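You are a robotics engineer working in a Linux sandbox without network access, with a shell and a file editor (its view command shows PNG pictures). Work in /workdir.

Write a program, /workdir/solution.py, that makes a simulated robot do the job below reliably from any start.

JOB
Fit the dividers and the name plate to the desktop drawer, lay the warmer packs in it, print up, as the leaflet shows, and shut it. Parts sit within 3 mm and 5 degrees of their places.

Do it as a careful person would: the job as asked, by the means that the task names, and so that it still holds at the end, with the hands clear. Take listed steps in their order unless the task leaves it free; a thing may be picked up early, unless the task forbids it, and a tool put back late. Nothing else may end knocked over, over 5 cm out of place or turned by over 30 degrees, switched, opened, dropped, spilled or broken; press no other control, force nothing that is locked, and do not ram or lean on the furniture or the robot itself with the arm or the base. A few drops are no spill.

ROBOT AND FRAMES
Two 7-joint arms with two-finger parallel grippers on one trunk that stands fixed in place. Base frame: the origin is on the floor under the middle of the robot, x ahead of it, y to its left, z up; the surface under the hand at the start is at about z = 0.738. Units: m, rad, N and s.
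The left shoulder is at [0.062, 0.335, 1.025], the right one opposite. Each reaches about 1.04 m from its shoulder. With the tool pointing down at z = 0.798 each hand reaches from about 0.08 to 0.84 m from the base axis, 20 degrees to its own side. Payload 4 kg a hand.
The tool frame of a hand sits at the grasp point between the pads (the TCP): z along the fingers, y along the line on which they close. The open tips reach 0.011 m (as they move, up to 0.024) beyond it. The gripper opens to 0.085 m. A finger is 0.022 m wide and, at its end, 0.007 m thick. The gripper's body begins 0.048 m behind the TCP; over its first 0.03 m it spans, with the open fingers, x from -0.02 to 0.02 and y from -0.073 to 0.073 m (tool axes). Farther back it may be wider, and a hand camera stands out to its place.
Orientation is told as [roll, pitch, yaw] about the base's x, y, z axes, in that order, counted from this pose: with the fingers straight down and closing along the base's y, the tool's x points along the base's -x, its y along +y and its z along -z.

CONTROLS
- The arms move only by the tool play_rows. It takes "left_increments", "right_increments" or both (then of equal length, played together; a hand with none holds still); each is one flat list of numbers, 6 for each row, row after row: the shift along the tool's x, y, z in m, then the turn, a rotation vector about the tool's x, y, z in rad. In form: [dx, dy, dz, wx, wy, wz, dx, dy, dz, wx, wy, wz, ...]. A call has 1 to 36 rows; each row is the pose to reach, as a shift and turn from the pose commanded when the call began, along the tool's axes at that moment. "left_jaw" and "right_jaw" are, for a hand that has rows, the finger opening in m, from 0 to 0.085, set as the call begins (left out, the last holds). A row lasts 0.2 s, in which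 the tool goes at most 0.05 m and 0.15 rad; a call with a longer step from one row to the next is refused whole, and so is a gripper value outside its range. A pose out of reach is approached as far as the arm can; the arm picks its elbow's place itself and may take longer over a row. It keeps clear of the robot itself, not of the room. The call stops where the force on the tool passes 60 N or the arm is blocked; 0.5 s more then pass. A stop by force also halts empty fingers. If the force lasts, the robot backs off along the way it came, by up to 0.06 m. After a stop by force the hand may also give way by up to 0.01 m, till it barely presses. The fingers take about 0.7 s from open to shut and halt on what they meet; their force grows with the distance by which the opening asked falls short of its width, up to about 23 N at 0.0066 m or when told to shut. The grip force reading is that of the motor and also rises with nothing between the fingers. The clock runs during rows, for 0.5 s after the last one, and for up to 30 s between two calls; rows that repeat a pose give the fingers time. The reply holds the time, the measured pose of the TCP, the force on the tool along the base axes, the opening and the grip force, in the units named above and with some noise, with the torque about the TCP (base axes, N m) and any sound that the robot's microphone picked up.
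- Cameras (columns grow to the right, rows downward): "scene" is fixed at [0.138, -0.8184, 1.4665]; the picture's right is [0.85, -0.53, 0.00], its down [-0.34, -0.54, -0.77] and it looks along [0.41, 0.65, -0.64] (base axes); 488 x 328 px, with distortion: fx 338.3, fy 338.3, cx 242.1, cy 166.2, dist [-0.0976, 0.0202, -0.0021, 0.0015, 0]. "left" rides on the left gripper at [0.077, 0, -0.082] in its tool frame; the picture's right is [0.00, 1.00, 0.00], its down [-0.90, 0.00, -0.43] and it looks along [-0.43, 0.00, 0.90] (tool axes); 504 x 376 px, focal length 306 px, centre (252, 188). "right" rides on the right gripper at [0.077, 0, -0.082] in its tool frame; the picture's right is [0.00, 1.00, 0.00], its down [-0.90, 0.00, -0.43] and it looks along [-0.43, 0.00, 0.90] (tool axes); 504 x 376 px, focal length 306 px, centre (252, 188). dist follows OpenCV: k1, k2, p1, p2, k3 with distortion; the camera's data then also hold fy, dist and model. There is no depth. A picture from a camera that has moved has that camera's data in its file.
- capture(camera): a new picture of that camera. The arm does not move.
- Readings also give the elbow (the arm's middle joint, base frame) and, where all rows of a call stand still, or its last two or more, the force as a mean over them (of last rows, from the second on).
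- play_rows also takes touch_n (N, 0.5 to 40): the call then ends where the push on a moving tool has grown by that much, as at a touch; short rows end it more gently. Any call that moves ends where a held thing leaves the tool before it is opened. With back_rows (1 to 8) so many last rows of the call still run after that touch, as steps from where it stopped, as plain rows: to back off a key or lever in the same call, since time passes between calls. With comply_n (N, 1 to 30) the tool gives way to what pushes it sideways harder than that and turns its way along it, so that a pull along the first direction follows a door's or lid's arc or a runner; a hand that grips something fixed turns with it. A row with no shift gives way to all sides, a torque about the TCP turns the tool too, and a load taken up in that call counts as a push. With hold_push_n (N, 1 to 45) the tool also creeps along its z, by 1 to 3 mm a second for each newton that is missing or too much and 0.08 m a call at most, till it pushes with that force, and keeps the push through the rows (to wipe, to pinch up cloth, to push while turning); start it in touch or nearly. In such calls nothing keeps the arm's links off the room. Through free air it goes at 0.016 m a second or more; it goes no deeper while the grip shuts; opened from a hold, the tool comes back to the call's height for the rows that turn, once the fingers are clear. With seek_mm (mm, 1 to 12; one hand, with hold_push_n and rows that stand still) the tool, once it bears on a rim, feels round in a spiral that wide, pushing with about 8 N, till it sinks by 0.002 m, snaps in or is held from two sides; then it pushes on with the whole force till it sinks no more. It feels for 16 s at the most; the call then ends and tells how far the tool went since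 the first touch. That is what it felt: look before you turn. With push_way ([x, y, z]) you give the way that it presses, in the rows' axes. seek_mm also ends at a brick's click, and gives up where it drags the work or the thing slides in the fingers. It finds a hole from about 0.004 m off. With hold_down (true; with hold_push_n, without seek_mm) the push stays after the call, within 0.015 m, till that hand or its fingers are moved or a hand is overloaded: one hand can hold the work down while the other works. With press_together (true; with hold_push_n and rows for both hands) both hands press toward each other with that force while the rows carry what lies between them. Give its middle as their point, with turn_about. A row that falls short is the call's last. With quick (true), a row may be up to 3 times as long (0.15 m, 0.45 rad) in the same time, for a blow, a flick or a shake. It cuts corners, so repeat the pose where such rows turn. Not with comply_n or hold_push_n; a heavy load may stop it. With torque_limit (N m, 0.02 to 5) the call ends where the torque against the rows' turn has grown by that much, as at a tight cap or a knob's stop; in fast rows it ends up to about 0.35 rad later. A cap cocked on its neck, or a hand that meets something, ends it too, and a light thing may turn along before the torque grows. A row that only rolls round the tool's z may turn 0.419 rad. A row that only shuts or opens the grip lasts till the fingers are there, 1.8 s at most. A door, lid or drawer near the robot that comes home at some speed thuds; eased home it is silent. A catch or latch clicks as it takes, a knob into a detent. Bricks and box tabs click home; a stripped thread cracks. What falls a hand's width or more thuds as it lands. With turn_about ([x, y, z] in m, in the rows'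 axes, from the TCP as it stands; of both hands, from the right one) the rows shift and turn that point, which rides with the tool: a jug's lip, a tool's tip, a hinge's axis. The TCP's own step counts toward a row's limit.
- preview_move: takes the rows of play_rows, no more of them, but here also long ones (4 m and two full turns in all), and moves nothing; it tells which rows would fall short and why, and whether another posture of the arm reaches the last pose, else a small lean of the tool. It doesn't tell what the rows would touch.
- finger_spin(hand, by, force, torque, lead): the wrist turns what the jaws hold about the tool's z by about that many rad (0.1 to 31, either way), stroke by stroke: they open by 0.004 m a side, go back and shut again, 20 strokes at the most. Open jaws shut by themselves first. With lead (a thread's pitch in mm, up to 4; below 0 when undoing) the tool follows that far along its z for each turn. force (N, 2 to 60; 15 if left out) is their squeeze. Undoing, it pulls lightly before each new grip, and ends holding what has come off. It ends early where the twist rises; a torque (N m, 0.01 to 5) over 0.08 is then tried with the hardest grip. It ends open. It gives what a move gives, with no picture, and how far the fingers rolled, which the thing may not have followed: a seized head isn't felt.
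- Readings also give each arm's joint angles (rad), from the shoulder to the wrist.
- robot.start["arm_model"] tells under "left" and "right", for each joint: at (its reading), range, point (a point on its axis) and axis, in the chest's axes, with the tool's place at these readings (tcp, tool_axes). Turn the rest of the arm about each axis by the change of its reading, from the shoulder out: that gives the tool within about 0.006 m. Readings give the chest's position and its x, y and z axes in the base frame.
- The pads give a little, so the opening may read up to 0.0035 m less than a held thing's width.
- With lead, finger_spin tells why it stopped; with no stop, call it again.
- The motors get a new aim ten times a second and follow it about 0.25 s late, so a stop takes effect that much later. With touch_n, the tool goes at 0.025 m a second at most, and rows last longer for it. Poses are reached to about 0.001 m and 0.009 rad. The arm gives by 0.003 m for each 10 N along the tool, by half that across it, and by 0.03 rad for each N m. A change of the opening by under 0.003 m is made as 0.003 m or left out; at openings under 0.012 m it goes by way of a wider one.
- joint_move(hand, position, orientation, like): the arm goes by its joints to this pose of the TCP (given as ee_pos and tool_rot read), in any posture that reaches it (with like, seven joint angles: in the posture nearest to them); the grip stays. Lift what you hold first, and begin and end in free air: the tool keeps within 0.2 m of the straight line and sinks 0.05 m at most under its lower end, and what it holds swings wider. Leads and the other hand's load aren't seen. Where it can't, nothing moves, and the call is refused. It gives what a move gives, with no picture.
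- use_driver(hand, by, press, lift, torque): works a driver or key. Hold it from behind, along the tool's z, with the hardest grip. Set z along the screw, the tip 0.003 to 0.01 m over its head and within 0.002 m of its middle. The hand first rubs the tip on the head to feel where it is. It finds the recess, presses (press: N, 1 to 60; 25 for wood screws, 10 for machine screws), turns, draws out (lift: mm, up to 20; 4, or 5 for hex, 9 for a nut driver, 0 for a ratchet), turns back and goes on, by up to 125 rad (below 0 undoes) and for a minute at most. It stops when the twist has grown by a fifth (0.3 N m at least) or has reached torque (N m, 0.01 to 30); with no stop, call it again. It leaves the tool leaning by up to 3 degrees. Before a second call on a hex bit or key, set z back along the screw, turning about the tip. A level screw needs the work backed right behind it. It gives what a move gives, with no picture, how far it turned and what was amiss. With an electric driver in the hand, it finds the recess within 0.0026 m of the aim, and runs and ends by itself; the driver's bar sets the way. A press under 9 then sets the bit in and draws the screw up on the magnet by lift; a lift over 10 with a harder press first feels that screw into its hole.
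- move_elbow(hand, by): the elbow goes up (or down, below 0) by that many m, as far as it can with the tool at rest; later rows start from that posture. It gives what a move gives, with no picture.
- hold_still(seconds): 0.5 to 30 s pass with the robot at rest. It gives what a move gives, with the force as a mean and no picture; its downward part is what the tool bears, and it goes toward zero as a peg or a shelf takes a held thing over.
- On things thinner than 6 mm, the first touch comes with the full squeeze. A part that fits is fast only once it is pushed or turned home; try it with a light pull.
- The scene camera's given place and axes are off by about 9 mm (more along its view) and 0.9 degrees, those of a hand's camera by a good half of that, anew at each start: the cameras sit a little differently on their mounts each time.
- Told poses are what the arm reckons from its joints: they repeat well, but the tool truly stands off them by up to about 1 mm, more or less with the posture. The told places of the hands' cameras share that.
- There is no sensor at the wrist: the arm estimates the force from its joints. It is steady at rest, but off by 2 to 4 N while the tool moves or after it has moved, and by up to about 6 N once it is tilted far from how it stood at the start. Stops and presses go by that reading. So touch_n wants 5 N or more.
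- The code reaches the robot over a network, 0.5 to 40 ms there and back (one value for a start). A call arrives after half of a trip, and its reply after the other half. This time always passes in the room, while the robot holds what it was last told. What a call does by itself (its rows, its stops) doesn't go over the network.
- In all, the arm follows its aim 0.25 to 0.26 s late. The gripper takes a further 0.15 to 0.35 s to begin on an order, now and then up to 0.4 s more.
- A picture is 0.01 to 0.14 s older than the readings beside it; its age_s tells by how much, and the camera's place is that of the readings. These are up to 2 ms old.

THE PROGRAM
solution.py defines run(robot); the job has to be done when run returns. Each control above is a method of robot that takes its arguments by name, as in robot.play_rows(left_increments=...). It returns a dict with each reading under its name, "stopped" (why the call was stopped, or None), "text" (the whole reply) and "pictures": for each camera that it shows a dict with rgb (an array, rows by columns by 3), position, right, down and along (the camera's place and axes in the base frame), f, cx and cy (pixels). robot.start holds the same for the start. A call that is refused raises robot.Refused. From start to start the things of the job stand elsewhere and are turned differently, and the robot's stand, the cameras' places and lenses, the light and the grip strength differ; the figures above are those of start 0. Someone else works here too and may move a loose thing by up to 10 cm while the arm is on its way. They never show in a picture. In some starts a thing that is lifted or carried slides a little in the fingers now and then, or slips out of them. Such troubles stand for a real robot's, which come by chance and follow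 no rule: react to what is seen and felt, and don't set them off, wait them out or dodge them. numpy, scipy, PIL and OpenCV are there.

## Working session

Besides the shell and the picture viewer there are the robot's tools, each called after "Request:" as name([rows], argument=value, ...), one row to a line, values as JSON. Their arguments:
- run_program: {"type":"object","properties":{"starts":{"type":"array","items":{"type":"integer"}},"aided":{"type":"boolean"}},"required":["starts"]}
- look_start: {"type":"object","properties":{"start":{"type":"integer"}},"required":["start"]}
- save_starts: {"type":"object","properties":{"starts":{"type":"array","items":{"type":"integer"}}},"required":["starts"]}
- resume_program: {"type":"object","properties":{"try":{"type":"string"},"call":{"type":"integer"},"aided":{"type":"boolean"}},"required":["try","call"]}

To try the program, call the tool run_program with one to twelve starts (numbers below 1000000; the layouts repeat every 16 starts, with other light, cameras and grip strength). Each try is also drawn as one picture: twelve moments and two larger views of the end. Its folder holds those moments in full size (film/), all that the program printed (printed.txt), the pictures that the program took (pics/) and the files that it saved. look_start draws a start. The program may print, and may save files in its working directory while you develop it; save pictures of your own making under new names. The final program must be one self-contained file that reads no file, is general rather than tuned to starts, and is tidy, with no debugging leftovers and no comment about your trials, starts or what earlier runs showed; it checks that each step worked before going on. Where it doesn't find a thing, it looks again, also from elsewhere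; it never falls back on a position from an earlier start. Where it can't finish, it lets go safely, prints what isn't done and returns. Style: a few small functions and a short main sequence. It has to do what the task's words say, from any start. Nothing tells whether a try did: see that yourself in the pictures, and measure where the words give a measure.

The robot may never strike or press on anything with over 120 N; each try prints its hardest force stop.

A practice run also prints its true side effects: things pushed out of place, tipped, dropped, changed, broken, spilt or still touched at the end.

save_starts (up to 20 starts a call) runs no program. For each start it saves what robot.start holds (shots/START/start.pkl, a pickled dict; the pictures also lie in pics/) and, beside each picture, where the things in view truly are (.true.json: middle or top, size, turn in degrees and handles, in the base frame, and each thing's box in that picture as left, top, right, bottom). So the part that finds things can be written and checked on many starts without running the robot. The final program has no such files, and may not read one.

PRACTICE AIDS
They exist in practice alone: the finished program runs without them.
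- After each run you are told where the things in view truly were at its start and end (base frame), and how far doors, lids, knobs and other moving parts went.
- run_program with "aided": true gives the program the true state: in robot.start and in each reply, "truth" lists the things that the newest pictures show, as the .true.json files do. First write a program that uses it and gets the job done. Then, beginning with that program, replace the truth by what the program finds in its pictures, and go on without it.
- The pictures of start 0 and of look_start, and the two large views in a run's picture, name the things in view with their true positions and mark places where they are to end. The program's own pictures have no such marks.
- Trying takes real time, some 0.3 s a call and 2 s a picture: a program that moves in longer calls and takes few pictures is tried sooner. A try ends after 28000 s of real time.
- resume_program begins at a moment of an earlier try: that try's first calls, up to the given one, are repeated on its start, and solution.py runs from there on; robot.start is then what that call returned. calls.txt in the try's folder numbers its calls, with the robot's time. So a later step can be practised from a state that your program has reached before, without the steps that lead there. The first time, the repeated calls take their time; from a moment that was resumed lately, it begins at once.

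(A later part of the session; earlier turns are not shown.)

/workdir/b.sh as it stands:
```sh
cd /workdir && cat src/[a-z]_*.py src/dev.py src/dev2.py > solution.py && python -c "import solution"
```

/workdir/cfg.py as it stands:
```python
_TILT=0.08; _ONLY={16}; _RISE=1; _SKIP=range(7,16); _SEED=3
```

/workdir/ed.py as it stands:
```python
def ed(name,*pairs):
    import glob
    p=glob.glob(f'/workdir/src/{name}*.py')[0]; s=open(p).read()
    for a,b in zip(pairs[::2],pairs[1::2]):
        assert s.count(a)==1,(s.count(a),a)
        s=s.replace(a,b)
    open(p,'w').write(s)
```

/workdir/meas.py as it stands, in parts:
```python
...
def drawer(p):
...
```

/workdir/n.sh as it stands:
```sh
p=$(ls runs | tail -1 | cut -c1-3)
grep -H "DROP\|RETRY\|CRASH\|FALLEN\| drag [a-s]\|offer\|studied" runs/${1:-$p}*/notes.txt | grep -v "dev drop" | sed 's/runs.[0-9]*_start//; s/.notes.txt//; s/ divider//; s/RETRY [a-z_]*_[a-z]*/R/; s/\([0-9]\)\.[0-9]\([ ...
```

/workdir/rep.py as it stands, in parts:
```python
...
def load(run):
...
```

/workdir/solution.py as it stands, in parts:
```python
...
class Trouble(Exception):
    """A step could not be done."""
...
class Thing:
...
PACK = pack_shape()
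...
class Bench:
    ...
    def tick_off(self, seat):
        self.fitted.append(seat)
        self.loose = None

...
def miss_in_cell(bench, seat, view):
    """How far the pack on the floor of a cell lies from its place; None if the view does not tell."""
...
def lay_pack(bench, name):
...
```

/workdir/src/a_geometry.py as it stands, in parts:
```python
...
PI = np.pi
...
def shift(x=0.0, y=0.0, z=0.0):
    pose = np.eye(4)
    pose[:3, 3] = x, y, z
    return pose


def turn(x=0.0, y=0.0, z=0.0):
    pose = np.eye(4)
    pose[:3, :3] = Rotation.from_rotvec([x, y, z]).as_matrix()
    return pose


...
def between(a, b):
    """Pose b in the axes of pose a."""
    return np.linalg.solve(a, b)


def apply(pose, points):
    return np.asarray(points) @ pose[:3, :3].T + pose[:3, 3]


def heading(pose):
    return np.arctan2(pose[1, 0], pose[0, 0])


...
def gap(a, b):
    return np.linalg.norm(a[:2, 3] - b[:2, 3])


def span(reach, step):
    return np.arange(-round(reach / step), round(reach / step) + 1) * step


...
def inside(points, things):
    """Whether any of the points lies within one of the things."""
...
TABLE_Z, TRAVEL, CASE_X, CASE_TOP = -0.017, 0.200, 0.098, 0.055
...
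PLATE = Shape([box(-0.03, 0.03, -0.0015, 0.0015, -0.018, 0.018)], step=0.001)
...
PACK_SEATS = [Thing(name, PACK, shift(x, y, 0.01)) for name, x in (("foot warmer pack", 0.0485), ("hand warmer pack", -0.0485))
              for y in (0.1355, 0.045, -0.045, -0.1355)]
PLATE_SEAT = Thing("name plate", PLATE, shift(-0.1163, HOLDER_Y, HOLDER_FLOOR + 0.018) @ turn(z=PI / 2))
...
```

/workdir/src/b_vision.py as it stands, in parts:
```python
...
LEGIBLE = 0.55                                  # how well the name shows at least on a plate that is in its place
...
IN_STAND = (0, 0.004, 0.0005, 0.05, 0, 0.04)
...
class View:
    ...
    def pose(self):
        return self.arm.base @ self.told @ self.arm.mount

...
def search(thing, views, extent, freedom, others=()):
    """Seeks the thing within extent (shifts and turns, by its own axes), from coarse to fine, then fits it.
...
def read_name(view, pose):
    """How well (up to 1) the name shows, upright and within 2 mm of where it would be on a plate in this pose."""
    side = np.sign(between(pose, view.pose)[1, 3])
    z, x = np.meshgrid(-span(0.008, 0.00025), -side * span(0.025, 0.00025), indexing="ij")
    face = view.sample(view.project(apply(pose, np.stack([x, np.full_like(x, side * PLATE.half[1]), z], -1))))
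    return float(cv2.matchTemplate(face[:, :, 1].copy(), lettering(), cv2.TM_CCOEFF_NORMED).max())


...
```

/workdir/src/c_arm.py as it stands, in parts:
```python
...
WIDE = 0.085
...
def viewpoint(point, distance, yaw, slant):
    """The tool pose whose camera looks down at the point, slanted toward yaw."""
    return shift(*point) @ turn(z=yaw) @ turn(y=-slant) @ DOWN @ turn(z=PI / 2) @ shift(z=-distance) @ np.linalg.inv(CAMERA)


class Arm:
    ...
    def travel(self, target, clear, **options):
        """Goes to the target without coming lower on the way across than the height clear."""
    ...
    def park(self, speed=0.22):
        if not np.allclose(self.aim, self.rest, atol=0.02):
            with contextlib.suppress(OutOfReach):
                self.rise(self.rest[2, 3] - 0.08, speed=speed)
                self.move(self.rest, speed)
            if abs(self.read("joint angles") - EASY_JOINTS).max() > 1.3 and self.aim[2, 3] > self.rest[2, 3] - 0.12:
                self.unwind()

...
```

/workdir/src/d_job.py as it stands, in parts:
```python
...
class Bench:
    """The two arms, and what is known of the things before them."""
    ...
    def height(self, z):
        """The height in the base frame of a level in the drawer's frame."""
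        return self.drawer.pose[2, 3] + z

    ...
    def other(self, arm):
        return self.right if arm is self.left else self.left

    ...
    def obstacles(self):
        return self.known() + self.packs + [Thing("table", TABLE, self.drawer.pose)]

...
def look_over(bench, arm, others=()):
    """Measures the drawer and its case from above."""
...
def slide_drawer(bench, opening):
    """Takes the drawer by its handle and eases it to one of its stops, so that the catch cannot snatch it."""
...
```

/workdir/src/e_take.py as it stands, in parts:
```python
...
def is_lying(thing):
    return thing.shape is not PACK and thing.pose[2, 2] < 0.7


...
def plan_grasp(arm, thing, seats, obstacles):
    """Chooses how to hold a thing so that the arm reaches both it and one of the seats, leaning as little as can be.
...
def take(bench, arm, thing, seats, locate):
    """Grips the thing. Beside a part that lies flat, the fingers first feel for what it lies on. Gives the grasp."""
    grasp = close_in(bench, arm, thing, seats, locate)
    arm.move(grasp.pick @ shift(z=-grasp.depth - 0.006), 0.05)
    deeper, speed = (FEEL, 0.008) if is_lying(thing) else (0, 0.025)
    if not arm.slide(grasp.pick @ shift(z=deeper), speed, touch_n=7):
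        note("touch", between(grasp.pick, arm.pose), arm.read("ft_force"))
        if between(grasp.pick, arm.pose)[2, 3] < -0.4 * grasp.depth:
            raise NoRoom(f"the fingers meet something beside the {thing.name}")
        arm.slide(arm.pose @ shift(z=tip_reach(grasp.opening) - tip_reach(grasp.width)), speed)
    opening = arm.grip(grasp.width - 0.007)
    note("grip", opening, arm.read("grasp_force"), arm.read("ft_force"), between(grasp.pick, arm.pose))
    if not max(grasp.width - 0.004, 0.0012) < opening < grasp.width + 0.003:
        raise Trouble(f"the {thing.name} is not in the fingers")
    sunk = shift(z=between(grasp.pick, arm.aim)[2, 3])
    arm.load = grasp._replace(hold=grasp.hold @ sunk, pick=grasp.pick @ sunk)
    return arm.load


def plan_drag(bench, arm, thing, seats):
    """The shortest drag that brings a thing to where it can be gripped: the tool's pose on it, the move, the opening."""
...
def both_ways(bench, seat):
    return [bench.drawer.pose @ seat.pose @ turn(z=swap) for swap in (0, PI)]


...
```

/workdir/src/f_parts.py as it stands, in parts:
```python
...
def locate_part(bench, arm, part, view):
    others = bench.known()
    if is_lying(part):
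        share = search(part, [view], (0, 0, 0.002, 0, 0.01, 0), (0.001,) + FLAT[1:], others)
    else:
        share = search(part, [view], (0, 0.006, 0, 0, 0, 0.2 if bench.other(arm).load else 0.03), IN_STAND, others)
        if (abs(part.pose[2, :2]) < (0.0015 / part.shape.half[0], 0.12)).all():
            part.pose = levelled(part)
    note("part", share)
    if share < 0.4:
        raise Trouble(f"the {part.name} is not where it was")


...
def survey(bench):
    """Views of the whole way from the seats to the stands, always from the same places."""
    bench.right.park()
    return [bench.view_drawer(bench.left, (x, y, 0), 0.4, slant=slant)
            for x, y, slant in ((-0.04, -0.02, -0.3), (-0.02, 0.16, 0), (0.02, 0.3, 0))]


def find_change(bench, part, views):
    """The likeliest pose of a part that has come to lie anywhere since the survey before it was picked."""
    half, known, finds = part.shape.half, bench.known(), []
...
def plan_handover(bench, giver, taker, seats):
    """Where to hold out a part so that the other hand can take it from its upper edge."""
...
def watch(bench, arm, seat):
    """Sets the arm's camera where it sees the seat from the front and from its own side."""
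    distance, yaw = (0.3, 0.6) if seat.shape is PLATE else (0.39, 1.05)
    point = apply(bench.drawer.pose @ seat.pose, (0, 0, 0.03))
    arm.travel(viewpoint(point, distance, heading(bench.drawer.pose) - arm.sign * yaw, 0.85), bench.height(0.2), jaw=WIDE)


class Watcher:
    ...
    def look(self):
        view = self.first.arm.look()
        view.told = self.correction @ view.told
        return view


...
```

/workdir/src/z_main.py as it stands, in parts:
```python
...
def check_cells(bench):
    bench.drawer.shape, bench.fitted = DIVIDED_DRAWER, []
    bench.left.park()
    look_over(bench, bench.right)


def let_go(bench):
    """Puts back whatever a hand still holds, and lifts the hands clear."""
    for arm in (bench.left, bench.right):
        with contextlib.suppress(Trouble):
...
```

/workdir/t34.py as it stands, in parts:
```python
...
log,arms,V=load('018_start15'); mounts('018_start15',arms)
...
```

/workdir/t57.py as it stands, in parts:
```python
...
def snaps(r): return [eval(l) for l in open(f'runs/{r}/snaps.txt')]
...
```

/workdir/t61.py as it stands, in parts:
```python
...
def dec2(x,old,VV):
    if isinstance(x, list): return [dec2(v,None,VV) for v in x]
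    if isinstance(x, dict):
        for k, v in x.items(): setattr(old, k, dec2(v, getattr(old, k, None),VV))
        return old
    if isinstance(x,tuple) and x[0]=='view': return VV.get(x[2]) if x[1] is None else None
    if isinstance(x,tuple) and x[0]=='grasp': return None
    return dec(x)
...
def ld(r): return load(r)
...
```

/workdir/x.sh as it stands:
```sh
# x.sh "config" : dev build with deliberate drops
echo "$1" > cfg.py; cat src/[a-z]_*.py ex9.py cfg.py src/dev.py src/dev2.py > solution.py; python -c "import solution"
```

```bash
cd /workdir && sh n.sh
```

```text
51:201 DROP rise 0.08956
51:221 FALLEN name plate 0.9794 [155 375 7 108 97 1413]
52:62 R it slipped out of the fingers
52:82 FALLEN long 0.9448 [91 255 5 73 -1 40]
52:234 DROP rise 0.05543
52:253 R the left hand does not get to [ 0.323 -0.036  0.96 ]
52:269 R the left hand does not get to [ 0.323 -0.036  0.96 ]
52:286 R the left hand does not get to [ 0.322 -0.036  0.96 ]
52:300 R the left hand does not get to [ 0.323 -0.036  0.96 ]
52:315 R the left hand does not get to [ 0.322 -0.036  0.96 ]
52:328 R the left hand does not get to [ 0.323 -0.036  0.96 ]
52:345 R the left hand does not get to [ 0.322 -0.036  0.96 ]
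53:188 DROP rise 0.06889
53:206 R the left hand does not get to [ 0.31  -0.102  0.966]
53:220 R the left hand does not get to [ 0.31  -0.102  0.966]
53:234 R the left hand does not get to [ 0.31  -0.101  0.966]
53:249 R the left hand does not get to [ 0.31  -0.102  0.966]
53:263 R the left hand does not get to [ 0.31  -0.102  0.966]
53:277 R the left hand does not get to [ 0.31  -0.102  0.966]
53:292 R the left hand does not get to [ 0.31  -0.102  0.966]
56:204 DROP rise 0.05823
56:228 FALLEN name plate 0.9949 [107 333 -9 1468 -661 -661]
56:244 offer [499 100 951 444 -56 -258] (0.173 0.831 0.452 1 -1 1.72 -0.585)
57:204 DROP rise 0.04757
57:227 FALLEN name plate 0.9915 [115 335 -8 1484 -606 -606]
57:243 offer [499 99 952 444 -61 -259] (0.072 0.805 0.278 1.59 -1.13 1.62 -0.623)
63:201 R it slipped out of the fingers
63:223 FALLEN name plate 0.9923 [143 356 8 -65 -63 1537]
```

```bash
cd /workdir && python - <<'E'
import pickle,numpy as np,re
for s,rg in ((52,(244,245,252)),(53,(197,205))):
  L=pickle.load(open(f'runs/041_start{s}/log.pkl','rb'))
  for i in rg:
    n,kw,r,st=L[i]
    if 'left_ee_pos' in r: print(i,st.split('>')[-4:-1],r['left_ee_pos'],r['left_tool_rot'],r['left_joint angles'],[l[55:250] for l in r['text'].split('\n') if 'reach' in l or 'stopped' in l])
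for s in (56,57):
  L=pickle.load(open(f'runs/041_start{s}/log.pkl','rb'))
  for i,(n,kw,r,st) in enumerate(L):
    if i>240 and 'left_ee_pos' in r and ('watch' in st or 'insert' in st): print(i,st.split('>')[-4:-1],r['left_ee_pos'],r['left_tool_rot'],r['right_ee_pos'],r['right_tool_rot'],[l[55:250] for l in r['text'].split('\n') if 'reach' in l or 'stopped' in l])
E
tail -22 runs/041_start56/notes.txt | grep -v "slide\|measure\|opening" | cut -c1-150
```

```text
244 ['_travel2', 'travel', 'move'] [0.3264, -0.0332, 0.9605] [0.042, -0.403, -0.433] [2.122, 0.63, 1.513, 1.986, -0.674, 0.799, -3.063] ["n: row 2 (row 2: the arm would meet the robot's body; short by 0.004 m and 0.052 rad)"]
245 ['_travel2', 'travel', 'move'] [0.3263, -0.0332, 0.9605] [0.042, -0.403, -0.433] [2.122, 0.63, 1.513, 1.986, -0.674, 0.799, -3.063] ["n: row 2 (row 2: the arm would meet the robot's body; short by 0.004 m and 0.052 rad)"]
252 ['_travel2', 'travel', 'move'] [0.3244, -0.029, 0.9603] [0.021, -0.402, -0.396] [2.133, 0.632, 1.539, 2.002, -0.696, 0.806, -3.063] ["n: row 2 (row 2: the arm would meet the robot's body; short by 0.005 m and 0.035 rad)"]
197 ['_travel2', 'travel', 'move'] [0.3133, -0.1011, 0.967] [0.021, -0.408, -0.592] [2.053, 0.6, 1.33, 1.857, -0.646, 0.792, -3.058] []
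205 ['_travel2', 'travel', 'move'] [0.3113, -0.0957, 0.9661] [0.016, -0.403, -0.578] [2.065, 0.6, 1.349, 1.871, -0.653, 0.796, -3.058] ["n: row 1 (row 1: the arm would meet the robot's body; short by 0.006 m and 0.035 rad)"]
255 ['_travel2', 'travel', 'move'] [0.3567, 0.0633, 0.961] [0.0, -0.405, -0.395] [0.448, -0.4406, 1.0246] [0.0, 0.004, 3.14] []
258 ['fit_part', 'insert', 'move'] [0.3567, 0.0633, 0.9611] [0.0, -0.405, -0.395] [0.464, 0.0149, 0.8606] [-0.003, -0.003, -1.37] []
261 ['<genexpr', '', 'slide'] [0.3567, 0.0634, 0.9611] [0.0, -0.405, -0.395] [0.469, 0.015, 0.8349] [0.005, -0.003, -1.363] []
262 ['<genexpr', '', 'slide'] [0.3567, 0.0634, 0.9612] [0.0, -0.405, -0.395] [0.4694, 0.0154, 0.8297] [0.005, -0.003, -1.363] []
264 ['fit_part', 'insert', 'slide'] [0.3567, 0.0634, 0.9611] [0.0, -0.405, -0.395] [0.4693, 0.0154, 0.8298] [0.005, -0.003, -1.363] []
254 ['_travel2', 'travel', 'move'] [0.3259, 0.0023, 0.9619] [0.004, -0.41, -0.768] [0.4467, -0.4406, 1.0239] [-0.004, 0.002, 3.133] []
257 ['fit_part', 'insert', 'move'] [0.3258, 0.0022, 0.9619] [0.004, -0.41, -0.768] [0.4085, -0.0815, 0.8613] [0.0, -0.004, -1.747] []
260 ['<genexpr', '', 'slide'] [0.3258, 0.0021, 0.9619] [0.004, -0.41, -0.768] [0.4137, -0.0829, 0.8348] [-0.002, 0.003, -1.747] []
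261 ['<genexpr', '', 'slide'] [0.3258, 0.0021, 0.9619] [0.004, -0.41, -0.768] [0.4136, -0.0827, 0.8305] [-0.002, 0.003, -1.747] []
263 ['fit_part', 'insert', 'slide'] [0.3258, 0.0021, 0.9619] [0.004, -0.41, -0.768] [0.4137, -0.0827, 0.8307] [-0.002, 0.003, -1.747] []
244 offer [499.9 100.3 951.1 444.5 -56.6 -258.8] (0.173 0.831 0.452 1.6 -1.2 1.72 -0.585)
246 part 1
246 located name plate [0.0 -7.1 -0.0 -11.2 -0.1 20.6] (0.43 -0.11 0) 0.017
248 part 0.9032
248 located name plate [0.0 0.4 0.1 27.7 -0.3 -16.2] (0.42 -0.11 0) 0.017
251 grip 0.0032 (29.6) (-0.3 1.5 0.9) [0.2 -0.0 0.3 -1.3 2.0 -0.5]
261 side 0.7695 [0.0 0.8 0.7 -1.1 -3.7 0.6]
261 in hand 0.9758 [0.5 -0.2 1.9 1.9 -1.6 1.0]
264 entered 0.956 [-0.1 0.0 -0.6 -0.0 -8.2 0.0] [0.1 -0.7 -0.0 -3.1 1.4 4.7] (0.9 4.2 1.3)
265 down [0.1 -0.6 20.3 -3.1 1.4 4.7] (0.6 4.2 1.3)
269 SEATED name plate 0.7311
```

```bash
cd /workdir && grep -E "^23[0-9] (grip|touch)" runs/041_start56/notes.txt runs/041_start57/notes.txt | cut -c1-150; grep -A8 offer runs/040_start72/notes.txt | grep located | cut -c1-100;  grep -B6 offer runs/040_start72/notes.txt | grep -E "grip|touch"; python - <<'E'
import pickle,numpy as np,re
for s,rg in ((56,range(232,238)),):
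  L=pickle.load(open(f'runs/041_start{s}/log.pkl','rb'))
  for i in rg:
    n,kw,r,st=L[i]
    if 'left_ee_pos' in r: print(i,st.split('>')[-4:-1],np.round(kw['left_increments'][-6:-3],4),r['left_ee_pos'],r['left_ft_force'],r['left_opening'],(r['stopped'] or '')[:30])
E
```

```text
runs/041_start56/notes.txt:236 grip 0.06 (30.6) (-1.5 -0.9 9.9) [1.6 -0.1 2.5 -0.2 2.2 -0.3]
runs/041_start57/notes.txt:235 grip 0.06 (19) (-2.6 0 8.8) [1.4 0.4 3.2 -1.9 2.5 4.1]
158 located short divider [-0.0 -7.2 -0.0 -5.2 0.2 -76.2] (0.45 -0.15 0) 0.018
160 located short divider [-0.0 0.1 -0.0 -6.1 -0.0 -3.0] (0.43 -0.15 0) 0.018
146 touch [0.3 -0.0 5.4 -2.1 2.3 1.0] (0.1 0 2)
148 grip 0.0321 (24.4) (0.7 0.4 2.9) [0.4 0.3 3.3 -0.1 2.3 2.0]
233 ['pick_part', 'take', 'move'] [0.0003 0.     0.0057] [0.596, 0.5061, 0.7684] [0.9, -0.5, 0.8] 0.0739 
234 ['pick_part', 'take', 'slide'] [0.0001 0.0001 0.0151] [0.5959, 0.5062, 0.7553] [-0.9, -1.1, 4.2] 0.0739 
235 ['pick_part', 'take', 'grip'] [ 0.  0. -0.] [0.5971, 0.5075, 0.7596] [-1.5, -0.9, 9.9] 0.06 
236 ['fit_part', 'pick_part', 'slide'] [-0.    -0.    -0.025] [0.5959, 0.5063, 0.7783] [-0.7, -0.3, -0.9] 0.06 
237 ['hand_over', 'rise', 'move'] [-0.     -0.     -0.1029] [0.5965, 0.5066, 0.8818] [0.3, 0.0, -1.0] 0.06 
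```

```bash
cd /workdir && python - <<'E'
from ed import ed
ed('e_', "sunk = shift(z=between(grasp.pick, arm.aim)[2, 3])", "sunk = shift(z=between(grasp.pick, arm.pose)[2, 3])")
ed('f_', '''        share = search(part, [view], (0, 0.006, 0, 0, 0, 0.2 if bench.other(arm).load else 0.03), IN_STAND, others)
''','''        aside, askew = (0.01, 0.2) if bench.other(arm).load else (0.006, 0.03)
        share = search(part, [view], (0, aside, 0, 0, 0, askew), IN_STAND, others)
''',
'''    arm.travel(viewpoint(point, distance, heading(bench.drawer.pose) - arm.sign * yaw, 0.85), bench.height(0.2), jaw=WIDE)
''','''    with contextlib.suppress(OutOfReach):
        arm.travel(viewpoint(point, distance, heading(bench.drawer.pose) - arm.sign * yaw, 0.85), bench.height(0.2), jaw=WIDE)
''',
'''        bench.right.park()
        look_over(bench, bench.left)
        slide_drawer(bench, TRAVEL)
        if part.shape is PLATE:
            watch(bench, bench.left, seat)
            if read_name(bench.left.look(), bench.drawer.pose @ seat.pose) > LEGIBLE:
''','''        look_over(bench, bench.right)
        slide_drawer(bench, TRAVEL)
        if part.shape is PLATE:
            watch(bench, bench.right, seat)
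            if read_name(bench.right.look(), bench.drawer.pose @ seat.pose) > LEGIBLE:
''')
E
sh x.sh "_TILT=0.12; _ONLY={16}; _RISE=0.7; _FRAC=(0.2,0.5); _SKIP=range(7,16); _SEED=4"
```

```text
(no output)
```

Request:
run_program(starts=[52,53,64,62,58], aided=true)

```text
start 52: the program ran to its end; ended at 471 s after 266 calls; force stops 0; side effects: none; picture: runs/042_start52/film.png
truly, at the start (base frame, m): long divider middle [0.541, 0.336, 0.756], turned 17.0 degrees; short divider middle [0.454, 0.347, 0.756], turned 17.0 degrees; short divider middle [0.444, 0.38, 0.756], turned 17.0 degrees; short divider middle [0.434, 0.414, 0.756], turned 17.0 degrees; name plate middle [0.583, 0.442, 0.758], turned -73.0 degrees; foot warmer pack middle [0.508, -0.24, 0.75], turned -71.0 degrees; foot warmer pack middle [0.62, -0.299, 0.75], turned -72.0 degrees; foot warmer pack middle [0.709, -0.274, 0.75], turned 109.0 degrees; foot warmer pack middle [0.773, -0.165, 0.75], turned -70.0 degrees; hand warmer pack middle [0.532, -0.324, 0.75], turned -78.0 degrees; hand warmer pack middle [0.596, -0.215, 0.75], turned 104.0 degrees; hand warmer pack middle [0.685, -0.19, 0.75], turned -77.0 degrees; hand warmer pack middle [0.797, -0.249, 0.75], turned -76.0 degrees; desktop drawer middle [0.498, 0.06, 0.761], slid to 0.1878 (shut 0.0, open 0.2); desktop drawer unit middle [0.719, 0.117, 0.77], turned -76.0 degrees; warmer tray middle [0.653, -0.245, 0.739], turned -74.0 degrees
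truly, at the end (base frame, m): name plate middle [0.631, -0.028, 0.778], turned -76.0 degrees; foot warmer pack middle [0.508, -0.24, 0.75], turned -71.0 degrees; foot warmer pack middle [0.62, -0.299, 0.75], turned -72.0 degrees; foot warmer pack middle [0.709, -0.274, 0.75], turned 109.0 degrees; foot warmer pack middle [0.773, -0.165, 0.75], turned -70.0 degrees; hand warmer pack middle [0.532, -0.324, 0.75], turned -78.0 degrees; hand warmer pack middle [0.596, -0.215, 0.75], turned 104.0 degrees; hand warmer pack middle [0.685, -0.19, 0.75], turned -77.0 degrees; hand warmer pack middle [0.797, -0.249, 0.75], turned -76.0 degrees; divider tray middle [0.526, 0.394, 0.743], turned -73.0 degrees; warmer tray middle [0.653, -0.245, 0.739], turned -74.0 degrees
truly, parts that move: desktop drawer slides from 0 (shut) to 200 (open) mm: 187.8 at the start, -0 to 200 on the way, 0 at the end

start 53: the program ran to its end; ended at 522 s after 275 calls; force stops 0; side effects: none; picture: runs/042_start53/film.png
truly, at the start (base frame, m): long divider middle [0.538, 0.266, 0.761], turned -3.0 degrees; short divider middle [0.461, 0.306, 0.761], turned -3.0 degrees; short divider middle [0.463, 0.341, 0.761], turned -3.0 degrees; short divider middle [0.465, 0.376, 0.761], turned -3.0 degrees; name plate middle [0.614, 0.352, 0.763], turned -93.0 degrees; foot warmer pack middle [0.453, -0.324, 0.755], turned -84.0 degrees; foot warmer pack middle [0.55, -0.407, 0.755], turned -85.0 degrees; foot warmer pack middle [0.642, -0.401, 0.755], turned 96.0 degrees; foot warmer pack middle [0.729, -0.308, 0.755], turned -83.0 degrees; hand warmer pack middle [0.458, -0.412, 0.755], turned -91.0 degrees; hand warmer pack middle [0.545, -0.319, 0.755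], turned 91.0 degrees; hand warmer pack middle [0.637, -0.313, 0.755], turned -90.0 degrees; hand warmer pack middle [0.734, -0.396, 0.755], turned -89.0 degrees; warmer tray middle [0.593, -0.36, 0.744], turned -87.0 degrees; desktop drawer middle [0.488, -0.041, 0.767], slid to 0.2 (shut 0.0, open 0.2); divider tray middle [0.542, 0.326, 0.748], turned -93.0 degrees
truly, at the end (base frame, m): name plate middle [0.615, -0.153, 0.783], turned 94.0 degrees; foot warmer pack middle [0.453, -0.324, 0.755], turned -84.0 degrees; foot warmer pack middle [0.55, -0.407, 0.755], turned -85.0 degrees; foot warmer pack middle [0.642, -0.401, 0.755], turned 96.0 degrees; foot warmer pack middle [0.729, -0.308, 0.755], turned -83.0 degrees; hand warmer pack middle [0.458, -0.412, 0.755], turned -91.0 degrees; hand warmer pack middle [0.545, -0.319, 0.755], turned 91.0 degrees; hand warmer pack middle [0.637, -0.313, 0.755], turned -90.0 degrees; hand warmer pack middle [0.734, -0.396, 0.755], turned -89.0 degrees; divider tray middle [0.542, 0.326, 0.748], turned -93.0 degrees; warmer tray middle [0.593, -0.36, 0.744], turned -87.0 degrees
truly, parts that move: desktop drawer slides from 0 (shut) to 200 (open) mm: 200 at the start, -0 to 200 on the way, 0 at the end

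start 64: the program ran to its end; ended at 544 s after 289 calls; force stops 0; side effects: none; picture: runs/042_start64/film.png
truly, at the start (base frame, m): long divider middle [0.632, 0.156, 0.766], turned -13.0 degrees; short divider middle [0.562, 0.209, 0.766], turned -13.0 degrees; short divider middle [0.57, 0.243, 0.766], turned -13.0 degrees; short divider middle [0.578, 0.277, 0.766], turned -13.0 degrees; name plate middle [0.72, 0.228, 0.768], turned -103.0 degrees; foot warmer pack middle [0.401, -0.357, 0.76], turned -101.0 degrees; foot warmer pack middle [0.469, -0.465, 0.76], turned -102.0 degrees; foot warmer pack middle [0.559, -0.486, 0.76], turned 79.0 degrees; foot warmer pack middle [0.669, -0.422, 0.76], turned -100.0 degrees; hand warmer pack middle [0.38, -0.443, 0.76], turned -108.0 degrees; hand warmer pack middle [0.49, -0.379, 0.76], turned 74.0 degrees; hand warmer pack middle [0.579, -0.401, 0.76], turned -107.0 degrees; hand warmer pack middle [0.648, -0.508, 0.76], turned -106.0 degrees; desktop drawer middle [0.523, -0.105, 0.772], slid to 0.1837 (shut 0.0, open 0.2); warmer tray middle [0.524, -0.433, 0.749], turned -104.0 degrees; divider tray middle [0.645, 0.215, 0.753], turned -103.0 degrees
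truly, at the end (base frame, m): name plate middle [0.601, -0.243, 0.788], turned 79.0 degrees; foot warmer pack middle [0.401, -0.357, 0.76], turned -101.0 degrees; foot warmer pack middle [0.469, -0.465, 0.76], turned -102.0 degrees; foot warmer pack middle [0.559, -0.486, 0.76], turned 79.0 degrees; foot warmer pack middle [0.669, -0.422, 0.76], turned -100.0 degrees; hand warmer pack middle [0.38, -0.443, 0.76], turned -108.0 degrees; hand warmer pack middle [0.49, -0.379, 0.76], turned 74.0 degrees; hand warmer pack middle [0.579, -0.401, 0.76], turned -107.0 degrees; hand warmer pack middle [0.648, -0.508, 0.76], turned -106.0 degrees; warmer tray middle [0.524, -0.433, 0.749], turned -104.0 degrees; divider tray middle [0.647, 0.218, 0.753], turned -102.0 degrees
truly, parts that move: desktop drawer slides from 0 (shut) to 200 (open) mm: 183.7 at the start, 0 to 200 on the way, 0 at the end

start 62: the program ran to its end; ended at 527 s after 283 calls; force stops 0; side effects: none; picture: runs/042_start62/film.png
truly, at the start (base frame, m): long divider middle [0.565, 0.299, 0.755], turned -1.0 degrees; short divider middle [0.486, 0.337, 0.755], turned -1.0 degrees; short divider middle [0.487, 0.372, 0.755], turned -1.0 degrees; short divider middle [0.487, 0.407, 0.755], turned -1.0 degrees; name plate middle [0.637, 0.388, 0.757], turned -91.0 degrees; foot warmer pack middle [0.491, -0.3, 0.749], turned -81.0 degrees; foot warmer pack middle [0.592, -0.378, 0.749], turned -82.0 degrees; foot warmer pack middle [0.683, -0.368, 0.749], turned 99.0 degrees; foot warmer pack middle [0.766, -0.271, 0.749], turned -80.0 degrees; hand warmer pack middle [0.5, -0.387, 0.749], turned -88.0 degrees; hand warmer pack middle [0.583, -0.29, 0.749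], turned 94.0 degrees; hand warmer pack middle [0.674, -0.281, 0.749], turned -87.0 degrees; hand warmer pack middle [0.775, -0.359, 0.749], turned -86.0 degrees; warmer tray middle [0.633, -0.329, 0.738], turned -84.0 degrees; desktop drawer middle [0.503, 0.001, 0.76], slid to 0.1946 (shut 0.0, open 0.2); desktop drawer unit middle [0.736, 0.035, 0.769], turned -82.0 degrees
truly, at the end (base frame, m): name plate middle [0.632, -0.101, 0.777], turned 98.0 degrees; foot warmer pack middle [0.491, -0.3, 0.749], turned -81.0 degrees; foot warmer pack middle [0.592, -0.378, 0.749], turned -82.0 degrees; foot warmer pack middle [0.683, -0.368, 0.749], turned 99.0 degrees; foot warmer pack middle [0.766, -0.271, 0.749], turned -80.0 degrees; hand warmer pack middle [0.5, -0.387, 0.749], turned -88.0 degrees; hand warmer pack middle [0.583, -0.29, 0.749], turned 94.0 degrees; hand warmer pack middle [0.674, -0.281, 0.749], turned -87.0 degrees; hand warmer pack middle [0.775, -0.359, 0.749], turned -86.0 degrees; divider tray middle [0.566, 0.36, 0.742], turned -92.0 degrees; warmer tray middle [0.633, -0.329, 0.738], turned -84.0 degrees
truly, parts that move: desktop drawer slides from 0 (shut) to 200 (open) mm: 194.6 at the start, -0 to 200 on the way, 0 at the end

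start 58: the program ran to its end; ended at 874 s after 375 calls; force stops 0; side effects: none; picture: runs/042_start58/film.png
truly, at the start (base frame, m): long divider middle [0.601, 0.25, 0.767], turned -9.0 degrees; short divider middle [0.528, 0.297, 0.767], turned -9.0 degrees; short divider middle [0.533, 0.332, 0.767], turned -9.0 degrees; short divider middle [0.539, 0.366, 0.767], turned -9.0 degrees; name plate middle [0.684, 0.328, 0.769], turned -99.0 degrees; foot warmer pack middle [0.392, -0.274, 0.761], turned -93.0 degrees; foot warmer pack middle [0.474, -0.372, 0.761], turned -94.0 degrees; foot warmer pack middle [0.565, -0.382, 0.761], turned 87.0 degrees; foot warmer pack middle [0.666, -0.304, 0.761], turned -92.0 degrees; hand warmer pack middle [0.382, -0.362, 0.761], turned -100.0 degrees; hand warmer pack middle [0.483, -0.284, 0.761], turned 82.0 degrees; hand warmer pack middle [0.575, -0.294, 0.761], turned -99.0 degrees; hand warmer pack middle [0.669, -0.377, 0.761], turned 84.0 degrees; warmer tray middle [0.524, -0.333, 0.75], turned -96.0 degrees; desktop drawer middle [0.498, 0.0, 0.772], slid to 0.1818 (shut 0.0, open 0.2); divider tray middle [0.611, 0.309, 0.754], turned -99.0 degrees
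truly, at the end (base frame, m): long divider middle [0.515, -0.002, 0.778], turned -97.0 degrees; short divider middle [0.526, 0.087, 0.778], turned -7.0 degrees; short divider middle [0.515, -0.002, 0.778], turned -7.0 degrees; short divider middle [0.504, -0.091, 0.778], turned -7.0 degrees; name plate middle [0.588, 0.119, 0.763], turned 154.0 degrees; foot warmer pack middle [0.392, -0.274, 0.761], turned -93.0 degrees; foot warmer pack middle [0.474, -0.372, 0.761], turned -94.0 degrees; foot warmer pack middle [0.565, -0.382, 0.761], turned 87.0 degrees; foot warmer pack middle [0.666, -0.304, 0.761], turned -92.0 degrees; hand warmer pack middle [0.382, -0.362, 0.761], turned -100.0 degrees; hand warmer pack middle [0.483, -0.284, 0.761], turned 82.0 degrees; hand warmer pack middle [0.575, -0.294, 0.761], turned -99.0 degrees; hand warmer pack middle [0.669, -0.377, 0.761], turned 84.0 degrees; divider tray middle [0.611, 0.309, 0.754], turned -99.0 degrees; warmer tray middle [0.524, -0.333, 0.75], turned -96.0 degrees; desktop drawer unit middle [0.719, -0.028, 0.781], turned -97.0 degrees
truly, parts that move: desktop drawer slides from 0 (shut) to 200 (open) mm: 181.8 at the start, 181.8 to 200 on the way, 200 at the end
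Stopped: the fingers cannot get at the name plate. Not done: fit the name plate, shut the drawer.
```

```bash
cd /workdir && sh n.sh
```

```text
52:201 DROP rise 0.04131
52:226 FALLEN name plate 0.9929 [154 345 7 65 71 1610]
53:185 DROP rise 0.0811
53:206 FALLEN name plate 0.9939 [62 469 -9 -1748 382 -421]
53:222 offer [500 -0 955 -3 706 -3059] (-0.515 0.935 -0.986 1.84 -0.721 0.571 2.04)
58:218 DROP travel 0.4
58:239 FALLEN name plate 0.9786 [57 129 1 -1554 263 -263]
58:239 R the fingers cannot get at the name plate
58:259 FALLEN name plate 0.9796 [57 129 1 -1555 259 -259]
58:259 R the fingers cannot get at the name plate
58:282 FALLEN name plate 0.985 [57 129 1 -1555 263 -263]
58:282 R the fingers cannot get at the name plate
58:303 FALLEN name plate 0.9808 [57 129 1 -1555 259 -259]
58:303 R the fingers cannot get at the name plate
58:324 FALLEN name plate 0.9898 [56 129 1 -1555 262 -262]
58:324 R the fingers cannot get at the name plate
58:347 FALLEN name plate 0.9864 [57 129 1 -1555 262 -261]
58:347 R the fingers cannot get at the name plate
58:367 FALLEN name plate 0.9872 [56 129 1 -1555 261 -261]
58:367 R the fingers cannot get at the name plate
62:200 DROP rise 0.07038
62:225 FALLEN name plate 0.7706 [161 332 -5 2274 1933 208]
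62:225 R the fingers cannot get at the name plate
62:244 FALLEN name plate 0.9354 [152 331 7 0 -0 -1734]
64:205 DROP rise 0.0495
64:231 FALLEN name plate 1 [75 364 -9 -1269 -1109 1109]
64:247 offer [500 99 961 -86 -641 2811] (-0.175 0.785 -0.115 1.57 -0.949 1.44 -0.763)
```

```bash
cd /workdir && python - <<'E'
from ed import ed
ed('e_', '''        return [turn(z=PI / 2)] if is_lying(thing) else [shift(z=-0.0095)]
''', '''        return [turn(z=PI / 2), shift(0.018), shift(-0.018)] if is_lying(thing) else [shift(x, 0, -0.0095) for x in span(0.014, 0.014)]
''')
E
python rs.py 040_start68 | tail -4; cat rs.py | tail -12; cat x.sh
```

```text
[(0, 'step', 1), (25, 'step', 2), (72, 'step', 3), (106, 'step', 4), (140, 'step', 5), (174, 'step', 6), (178, 'step', 7), (202, 'step', 8), (226, 'step', 9), (250, 'step', 10), (274, 'step', 11), (299, 'step', 12), (323, 'step', 13), (347, 'step', 14), (371, 'step', 15), (386, 'step', 16), (420, 'step', 17)]
import sys,subprocess,os
# rs.py RUN CALL [nsteps] [experiment]
S=[eval(l) for l in open(f'runs/{sys.argv[1]}/snaps.txt')]
if len(sys.argv)<3: print([s[:3] for s in S]); sys.exit()
s=[s for s in S if s[0]==int(sys.argv[2])][0]
import pickle,zlib,base64
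if s[3].get('surveyed'):
    r=s[3]['surveyed'][0][1] or sys.argv[1]; log=pickle.load(open(f'runs/{r}/log.pkl','rb'))
    s[3]['surveyed']=[('view',r,v[2],base64.b64encode(zlib.compress(pickle.dumps(log[v[2]][2]['pictures']['left']))).decode()) for v in s[3]['surveyed']]
os.system('cat src/[a-z]_*.py %s src/dev.py src/dev2.py > solution.py'%' '.join(sys.argv[4:]))
open('solution.py','a').write('\n_RESUME = %r\n'%(s+(int(sys.argv[3]) if len(sys.argv)>3 else 1,),))
# x.sh "config" : dev build with deliberate drops
echo "$1" > cfg.py; cat src/[a-z]_*.py ex9.py cfg.py src/dev.py src/dev2.py > solution.py; python -c "import solution"
```

```bash
cd /workdir && sh b.sh && sed -n 1,25p t61.py | cut -c1-220
```

```text
# find_change candidates on all recorded cases
from t57 import *
from t58 import errs
def dec2(x,old,VV):
    if isinstance(x, list): return [dec2(v,None,VV) for v in x]
    if isinstance(x, dict):
        for k, v in x.items(): setattr(old, k, dec2(v, getattr(old, k, None),VV))
        return old
    if isinstance(x,tuple) and x[0]=='view': return VV.get(x[2]) if x[1] is None else None
    if isinstance(x,tuple) and x[0]=='grasp': return None
    return dec(x)
def realcases(lo='029'):
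    out=[]
    for r in sorted(os.listdir('runs')):
        if r[:3]>=lo and os.path.exists(f'runs/{r}/snaps.txt'):
            out+=[(r,s[0],'real') for s in snaps(r) if s[1]=='step' and s[3].get('loose') and s[3]['loose'][2]!='PACK' and s[3].get('surveyed') and s[3]['surveyed'][0][1] is None]
    return out
@functools.lru_cache(1)
def ld(r): return load(r)
def rcase(c):
    log,arms,V=ld(c[0]); b=Bench.__new__(Bench); b.left,b.right=arms['left'],arms['right']
    dec2([s for s in snaps(c[0]) if s[0]==c[1] and s[1]=='step'][0][3],b,{v.call:v for v in V})
    S=[v for v in V if 'survey' in v.stack and v.call>c[1]][:3]; part=b.loose
    for v in S: v.__dict__.pop('edges',None)
    K=[t.pose[:3,3] for t in b.known() if t.name==part.name]+[np.zeros(3)]
```

```bash
cd /workdir && cat > t80.py <<'E'
from t61 import *
import sys,time
from multiprocessing import Pool
def bench_at(r,step):
    log,arms,V=ld(r); b=Bench.__new__(Bench); b.left,b.right=arms['left'],arms['right']
    s=[s for s in snaps(r) if s[2]==step and s[1]=='step'][0]
    dec2(s[3],b,{v.call:v for v in V})
    b.left.readings.update(s[4]); b.right.readings=b.left.readings
    return b
def one(k):
    rng=np.random.default_rng(k); r='040_start%d'%(67+k//4%12); b=bench_at(r,16); part=b.waiting.pop(0)
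    seat=PACK_SEATS[rng.choice([0,1,4,5,6,7])]
    while True:
        part.pose=b.drawer.pose@seat.pose@shift(rng.uniform(-.025,.025),rng.uniform(-.02,.02),.0116)@turn(z=rng.uniform(-PI,PI))@turn(x=rng.choice([1,-1])*PI/2)
        if not inside(apply(part.pose,PLATE.points),b.obstacles()): break
    out=[]
    try:
        g=plan_grasp(b.left,part,[],b.obstacles())
        if not g:
            tool,move,op=plan_drag(b,b.left,part,[]); out.append('drag %.0f/%.2f'%(1e3*gap(move@part.pose,part.pose),heading(move))); part.pose=move@part.pose
            g=plan_grasp(b.left,part,[],b.obstacles())
        out.append('w%.0f sp%.0f'%(g.width*1e3,(g.opening-g.width)*1e3))
        b.left.load=g; b.left.readings['left_opening']=g.width
        p=plan_handover(b,b.left,b.right,both_ways(b,PLATE_SEAT)); out.append('offer')
    except Trouble as e: out.append(str(e))
    return k,out
if __name__=='__main__':
    for x in Pool(2).imap(one,range(0,48,2),2): print(*x,flush=True)
E
OMP_NUM_THREADS=1 python t80.py
```

```text
0 ['drag 8/0.00', 'w36 sp14', 'offer']
2 ['w36 sp3', 'offer']
4 ['w36 sp14', 'offer']
6 ['w60 sp8', 'offer']
8 ['drag 16/0.00', 'w36 sp14', 'offer']
10 ['w36 sp14', 'offer']
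12 ['w36 sp14', 'offer']
14 ['w36 sp14', 'offer']
16 ['w36 sp14', 'offer']
18 ['drag 15/0.00', 'w36 sp14', 'offer']
20 ['w60 sp8', 'offer']
22 ['w60 sp3', 'offer']
24 ['w36 sp14', 'offer']
26 ['w60 sp8', 'offer']
28 ['w36 sp8', 'offer']
30 ['w36 sp14', 'offer']
32 ['w36 sp14', 'offer']
34 ['w36 sp14', 'offer']
36 ['w36 sp14', 'offer']
38 ['w60 sp8', 'offer']
40 ['drag 8/-0.00', 'w36 sp14', 'offer']
42 ['w36 sp3', 'offer']
44 ['w36 sp14', 'offer']
46 ['w60 sp8', 'offer']
```

```bash
cd /workdir && python - <<'E'
from ed import ed
ed('g_', '''    if miss is None or miss > 0.0024:
        raise Trouble(f"a {name} does not lie in its place")
    return bench.tick_off(seat)
''', '''    if miss is None or miss > 0.0024:
        raise Trouble(f"a {name} does not lie in its place")
    return bench.tick_off(seat)


def check_packs(bench):
    """Lays anew any pack that has been shifted since it was laid."""
    bench.left.park()
    view = look_over(bench, bench.right)
    for seat in [seat for seat in PACK_SEATS if (miss_in_cell(bench, seat, view) or 0) > 0.0026 and seat in bench.fitted]:
        bench.fitted.remove(seat)
    for seat in PACK_SEATS:
        while seat not in bench.fitted:
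            bench.loose = bench.loose or Thing(seat.name, PACK, bench.drawer.pose @ seat.pose)
            lay_pack(bench, seat.name)
''')
ed('z_','''             + [("press the dividers home", press_dividers), ("fit the name plate", fit_part, PLATE_SEAT),
                ("shut the drawer", slide_drawer, 0.0)])
''','''             + [("fit the name plate", fit_part, PLATE_SEAT), ("check the packs", check_packs),
                ("press the dividers home", press_dividers), ("shut the drawer", slide_drawer, 0.0)])
''')
E
cat >> rs.py <<'E'
if int(sys.argv[1][:3])<43 and s[2]==16: open('solution.py','a').write('_RESUME = _RESUME[:2] + (15,) + _RESUME[3:]\n')
E
echo "_TILT=0.08; _ONLY={15}; _RISE=0; _FRAC=(0.5,0.85); _SEED=1" > cfg.py; python rs.py 040_start68 386 3 ex9.py cfg.py
```

```text
(no output)
```

Request:
resume_program(try="040_start68", call=386, aided=true)

```text
start 68: the program ran to its end; ended at 1346 s after 347 calls; force stops 0; side effects: none; picture: runs/043_start68/film.png
truly, at the start (base frame, m): long divider middle [0.541, 0.336, 0.762], turned 17.0 degrees; short divider middle [0.454, 0.347, 0.762], turned 17.0 degrees; short divider middle [0.444, 0.38, 0.762], turned 17.0 degrees; short divider middle [0.434, 0.414, 0.762], turned 17.0 degrees; name plate middle [0.583, 0.442, 0.764], turned -73.0 degrees; foot warmer pack middle [0.508, -0.24, 0.756], turned -71.0 degrees; foot warmer pack middle [0.62, -0.299, 0.756], turned -72.0 degrees; foot warmer pack middle [0.709, -0.274, 0.756], turned 109.0 degrees; foot warmer pack middle [0.773, -0.165, 0.756], turned -70.0 degrees; hand warmer pack middle [0.532, -0.324, 0.756], turned -78.0 degrees; hand warmer pack middle [0.596, -0.215, 0.756], turned 104.0 degrees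; hand warmer pack middle [0.685, -0.19, 0.756], turned -77.0 degrees; hand warmer pack middle [0.797, -0.249, 0.756], turned -76.0 degrees; desktop drawer middle [0.503, 0.062, 0.768], slid to 0.1827 (shut 0.0, open 0.2); warmer tray middle [0.653, -0.245, 0.745], turned -74.0 degrees; desktop drawer unit middle [0.719, 0.117, 0.776], turned -76.0 degrees
truly, at the end (base frame, m): long divider middle [0.52, 0.066, 0.773], turned -76.0 degrees; short divider middle [0.498, 0.154, 0.773], turned 14.0 degrees; short divider middle [0.527, 0.058, 0.791], turned 41.0 degrees; short divider middle [0.542, -0.021, 0.773], turned 14.0 degrees; name plate middle [0.437, -0.079, 0.784], turned 104.0 degrees; foot warmer pack middle [0.601, -0.052, 0.767], turned -76.0 degrees; foot warmer pack middle [0.579, 0.035, 0.767], turned -76.0 degrees; foot warmer pack middle [0.556, 0.123, 0.767], turned 104.0 degrees; foot warmer pack middle [0.533, 0.21, 0.767], turned -76.0 degrees; hand warmer pack middle [0.507, -0.076, 0.767], turned -76.0 degrees; hand warmer pack middle [0.484, 0.026, 0.767], turned 104.0 degrees; hand warmer pack middle [0.463, 0.099, 0.767], turned -76.0 degrees; hand warmer pack middle [0.441, 0.187, 0.767], turned -76.0 degrees; desktop drawer middle [0.486, 0.057, 0.768], slid to 0.1998 (shut 0.0, open 0.2); divider tray middle [0.524, 0.394, 0.749], turned -74.0 degrees; desktop drawer unit middle [0.719, 0.117, 0.776], turned -76.0 degrees
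truly, parts that move: desktop drawer slides from 0 (shut) to 200 (open) mm: 182.7 at the start, 182.7 to 200 on the way, 199.8 at the end
Stopped: the hand warmer pack is not where it was. Not done: check the packs, press the dividers home, shut the drawer.
```

```bash
cd /workdir && sh n.sh; grep -h "LAID\|SEATED" runs/043*/notes.txt | cut -c1-90
```

```text
68:23 DROP travel 0.76
68:45 FALLEN name plate 0.9949 [-68 -13 30 -1000 -1320 1004]
68:52 R it slipped out of the fingers
68:75 FALLEN name plate 0.9949 [-67 -22 29 1396 -1097 -1354]
68:83 R it slipped out of the fingers
68:106 FALLEN name plate 1 [-66 -27 27 1364 -1104 -1346]
68:122 offer [500 99 957 449 -58 -253] (-0.105 0.782 -0.007 1.58 -1 1.48 -0.721)
68:174 studied 1 [-50 -29 10 10 -0 -1]
68:182 R the hand warmer pack is not in the fingers
68:199 studied 1 [-50 -30 10 7 4 1]
68:207 R the hand warmer pack is not in the fingers
68:225 studied 0.9755 [-50 -30 10 24 -4 -5]
68:233 R the hand warmer pack is not in the fingers
68:251 studied 0.8578 [-50 -30 10 -15 10 0]
68:264 R the hand warmer pack is not to be seen in the fingers
68:291 studied 0.3235 [-59 1 76 -384 -436 -19]
68:291 R the hand warmer pack is not where it was
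68:307 studied 0.1667 [-51 -26 11 -563 259 -1537]
68:307 R the hand warmer pack is not where it was
68:323 studied 0.3676 [-59 -25 20 -577 -140 720]
68:323 R the hand warmer pack is not where it was
68:339 studied 0.3529 [-67 10 74 518 229 -961]
68:339 R the hand warmer pack is not where it was
159 SEATED name plate 0.701
164 LAID foot warmer pack 1 [-0.4 0.5 -0.0 0.0 0.0 -1.0]
164 LAID foot warmer pack 1 [0.5 0.2 -0.0 0.0 0.0 3139.9]
164 LAID foot warmer pack 1 [0.2 -0.4 -0.0 0.0 0.0 3.0]
164 LAID foot warmer pack 1 [0.2 -0.3 -0.0 0.0 0.0 -7.1]
164 LAID hand warmer pack 1 [0.7 0.8 -0.0 0.0 0.0 5.9]
164 LAID hand warmer pack 1 [0.4 0.3 -0.0 0.0 0.0 -2.2]
164 LAID hand warmer pack 1 [2.7 15.1 -0.0 -0.0 -0.0 -3130.8]
164 LAID hand warmer pack 1 [-0.1 -0.2 -0.0 0.0 0.0 -7.5]
189 LAID foot warmer pack 1 [-0.3 0.8 -0.0 0.0 0.0 -1.0]
189 LAID foot warmer pack 1 [0.6 0.4 -0.0 0.0 0.0 3137.0]
189 LAID foot warmer pack 1 [0.4 -0.2 -0.0 0.0 0.0 -5.1]
189 LAID foot warmer pack 1 [0.4 -0.1 -0.0 0.0 0.0 -1.8]
189 LAID hand warmer pack 1 [0.8 1.1 -0.0 0.0 0.0 -8.0]
189 LAID hand warmer pack 1 [0.5 0.5 -0.0 0.0 0.0 -6.6]
189 LAID hand warmer pack 1 [2.5 14.3 -0.0 -0.0 -0.0 -3139.1]
189 LAID hand warmer pack 1 [0.0 -0.1 -0.0 0.0 0.0 0.3]
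215 LAID foot warmer pack 1 [-0.1 0.8 -0.0 0.0 0.0 -6.0]
215 LAID foot warmer pack 1 [0.8 0.3 -0.0 0.0 0.0 3132.6]
215 LAID foot warmer pack 1 [0.6 -0.3 -0.0 0.0 0.0 -6.7]
215 LAID foot warmer pack 1 [0.6 -0.2 -0.0 0.0 0.0 -6.2]
215 LAID hand warmer pack 1 [1.0 1.1 -0.0 0.0 0.0 -1.8]
215 LAID hand warmer pack 1 [0.7 0.5 -0.0 0.0 0.0 5.3]
215 LAID hand warmer pack 1 [2.4 14.1 -0.0 0.0 0.0 3135.2]
215 LAID hand warmer pack 1 [0.2 -0.1 -0.0 0.0 0.0 -7.8]
241 LAID foot warmer pack 1 [-0.1 0.7 -0.0 0.0 0.0 2.1]
241 LAID foot warmer pack 1 [0.8 0.2 -0.0 0.0 0.0 3137.0]
241 LAID foot warmer pack 1 [0.6 -0.4 -0.0 0.0 0.0 5.8]
241 LAID foot warmer pack 1 [0.6 -0.3 -0.0 0.0 0.0 -4.9]
241 LAID hand warmer pack 1 [1.0 1.0 -0.0 0.0 0.0 -6.3]
241 LAID hand warmer pack 1 [0.7 0.4 -0.0 0.0 0.0 7.5]
241 LAID hand warmer pack 1 [2.2 14.3 -0.0 -0.0 -0.0 -3127.7]
241 LAID hand warmer pack 1 [0.2 -0.3 -0.0 0.0 0.0 2.0]
279 LAID foot warmer pack 1 [-0.1 0.7 -0.0 0.0 0.0 1.0]
279 LAID foot warmer pack 0.8971 [0.3 0.6 -0.0 0.0 0.0 3134.3]
279 LAID foot warmer pack 1 [0.6 -0.3 -0.0 0.0 0.0 2.5]
279 LAID foot warmer pack 1 [0.6 -0.3 -0.0 0.0 0.0 -6.7]
279 LAID hand warmer pack 1 [1.0 1.1 -0.0 0.0 0.0 -12.0]
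279 LAID hand warmer pack 1 [0.7 0.4 -0.0 0.0 0.0 6.5]
279 LAID hand warmer pack 0.2353 [2.3 14.1 0.0 0.0 0.0 3104.9]
279 LAID hand warmer pack 1 [0.1 -0.2 -0.0 0.0 0.0 -14.0]
295 LAID foot warmer pack 1 [-0.2 0.7 -0.0 0.0 0.0 -2.6]
295 LAID foot warmer pack 0.8971 [0.1 0.6 -0.0 0.0 0.0 3128.8]
295 LAID foot warmer pack 1 [0.5 -0.4 -0.0 0.0 0.0 -2.6]
295 LAID foot warmer pack 1 [0.5 -0.3 -0.0 0.0 0.0 -10.4]
295 LAID hand warmer pack 1 [0.9 1.0 -0.0 0.0 0.0 -9.0]
295 LAID hand warmer pack 1 [0.6 0.4 -0.0 0.0 0.0 -8.2]
295 LAID hand warmer pack 0.2353 [2.1 14.0 -0.0 0.0 0.0 3105.1]
295 LAID hand warmer pack 1 [0.1 -0.2 -0.0 0.0 0.0 -1.1]
311 LAID foot warmer pack 1 [-0.1 0.7 -0.0 0.0 0.0 -3.1]
311 LAID foot warmer pack 0.8971 [0.3 0.5 -0.0 0.0 0.0 3127.6]
311 LAID foot warmer pack 1 [0.6 -0.4 -0.0 0.0 0.0 -9.4]
311 LAID foot warmer pack 1 [0.5 -0.3 -0.0 0.0 0.0 -10.6]
311 LAID hand warmer pack 1 [1.0 1.0 -0.0 0.0 0.0 3.3]
311 LAID hand warmer pack 1 [0.7 0.4 -0.0 0.0 0.0 4.3]
311 LAID hand warmer pack 0.25 [2.1 14.0 0.0 0.0 0.0 3100.1]
311 LAID hand warmer pack 1 [0.1 -0.2 -0.0 0.0 0.0 -8.6]
327 LAID foot warmer pack 1 [-0.0 0.7 -0.0 0.0 0.0 -0.5]
327 LAID foot warmer pack 0.8971 [0.2 0.5 -0.0 0.0 0.0 3125.0]
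327 LAID foot warmer pack 1 [0.6 -0.4 -0.0 0.0 0.0 1.1]
327 LAID foot warmer pack 1 [0.5 -0.3 -0.0 0.0 0.0 -8.8]
327 LAID hand warmer pack 1 [1.0 1.0 -0.0 0.0 0.0 2.1]
327 LAID hand warmer pack 1 [0.7 0.5 -0.0 0.0 0.0 -4.0]
327 LAID hand warmer pack 0.2353 [2.2 14.0 0.0 0.0 0.0 3102.1]
327 LAID hand warmer pack 1 [0.0 -0.2 -0.0 0.0 0.0 -4.3]
```

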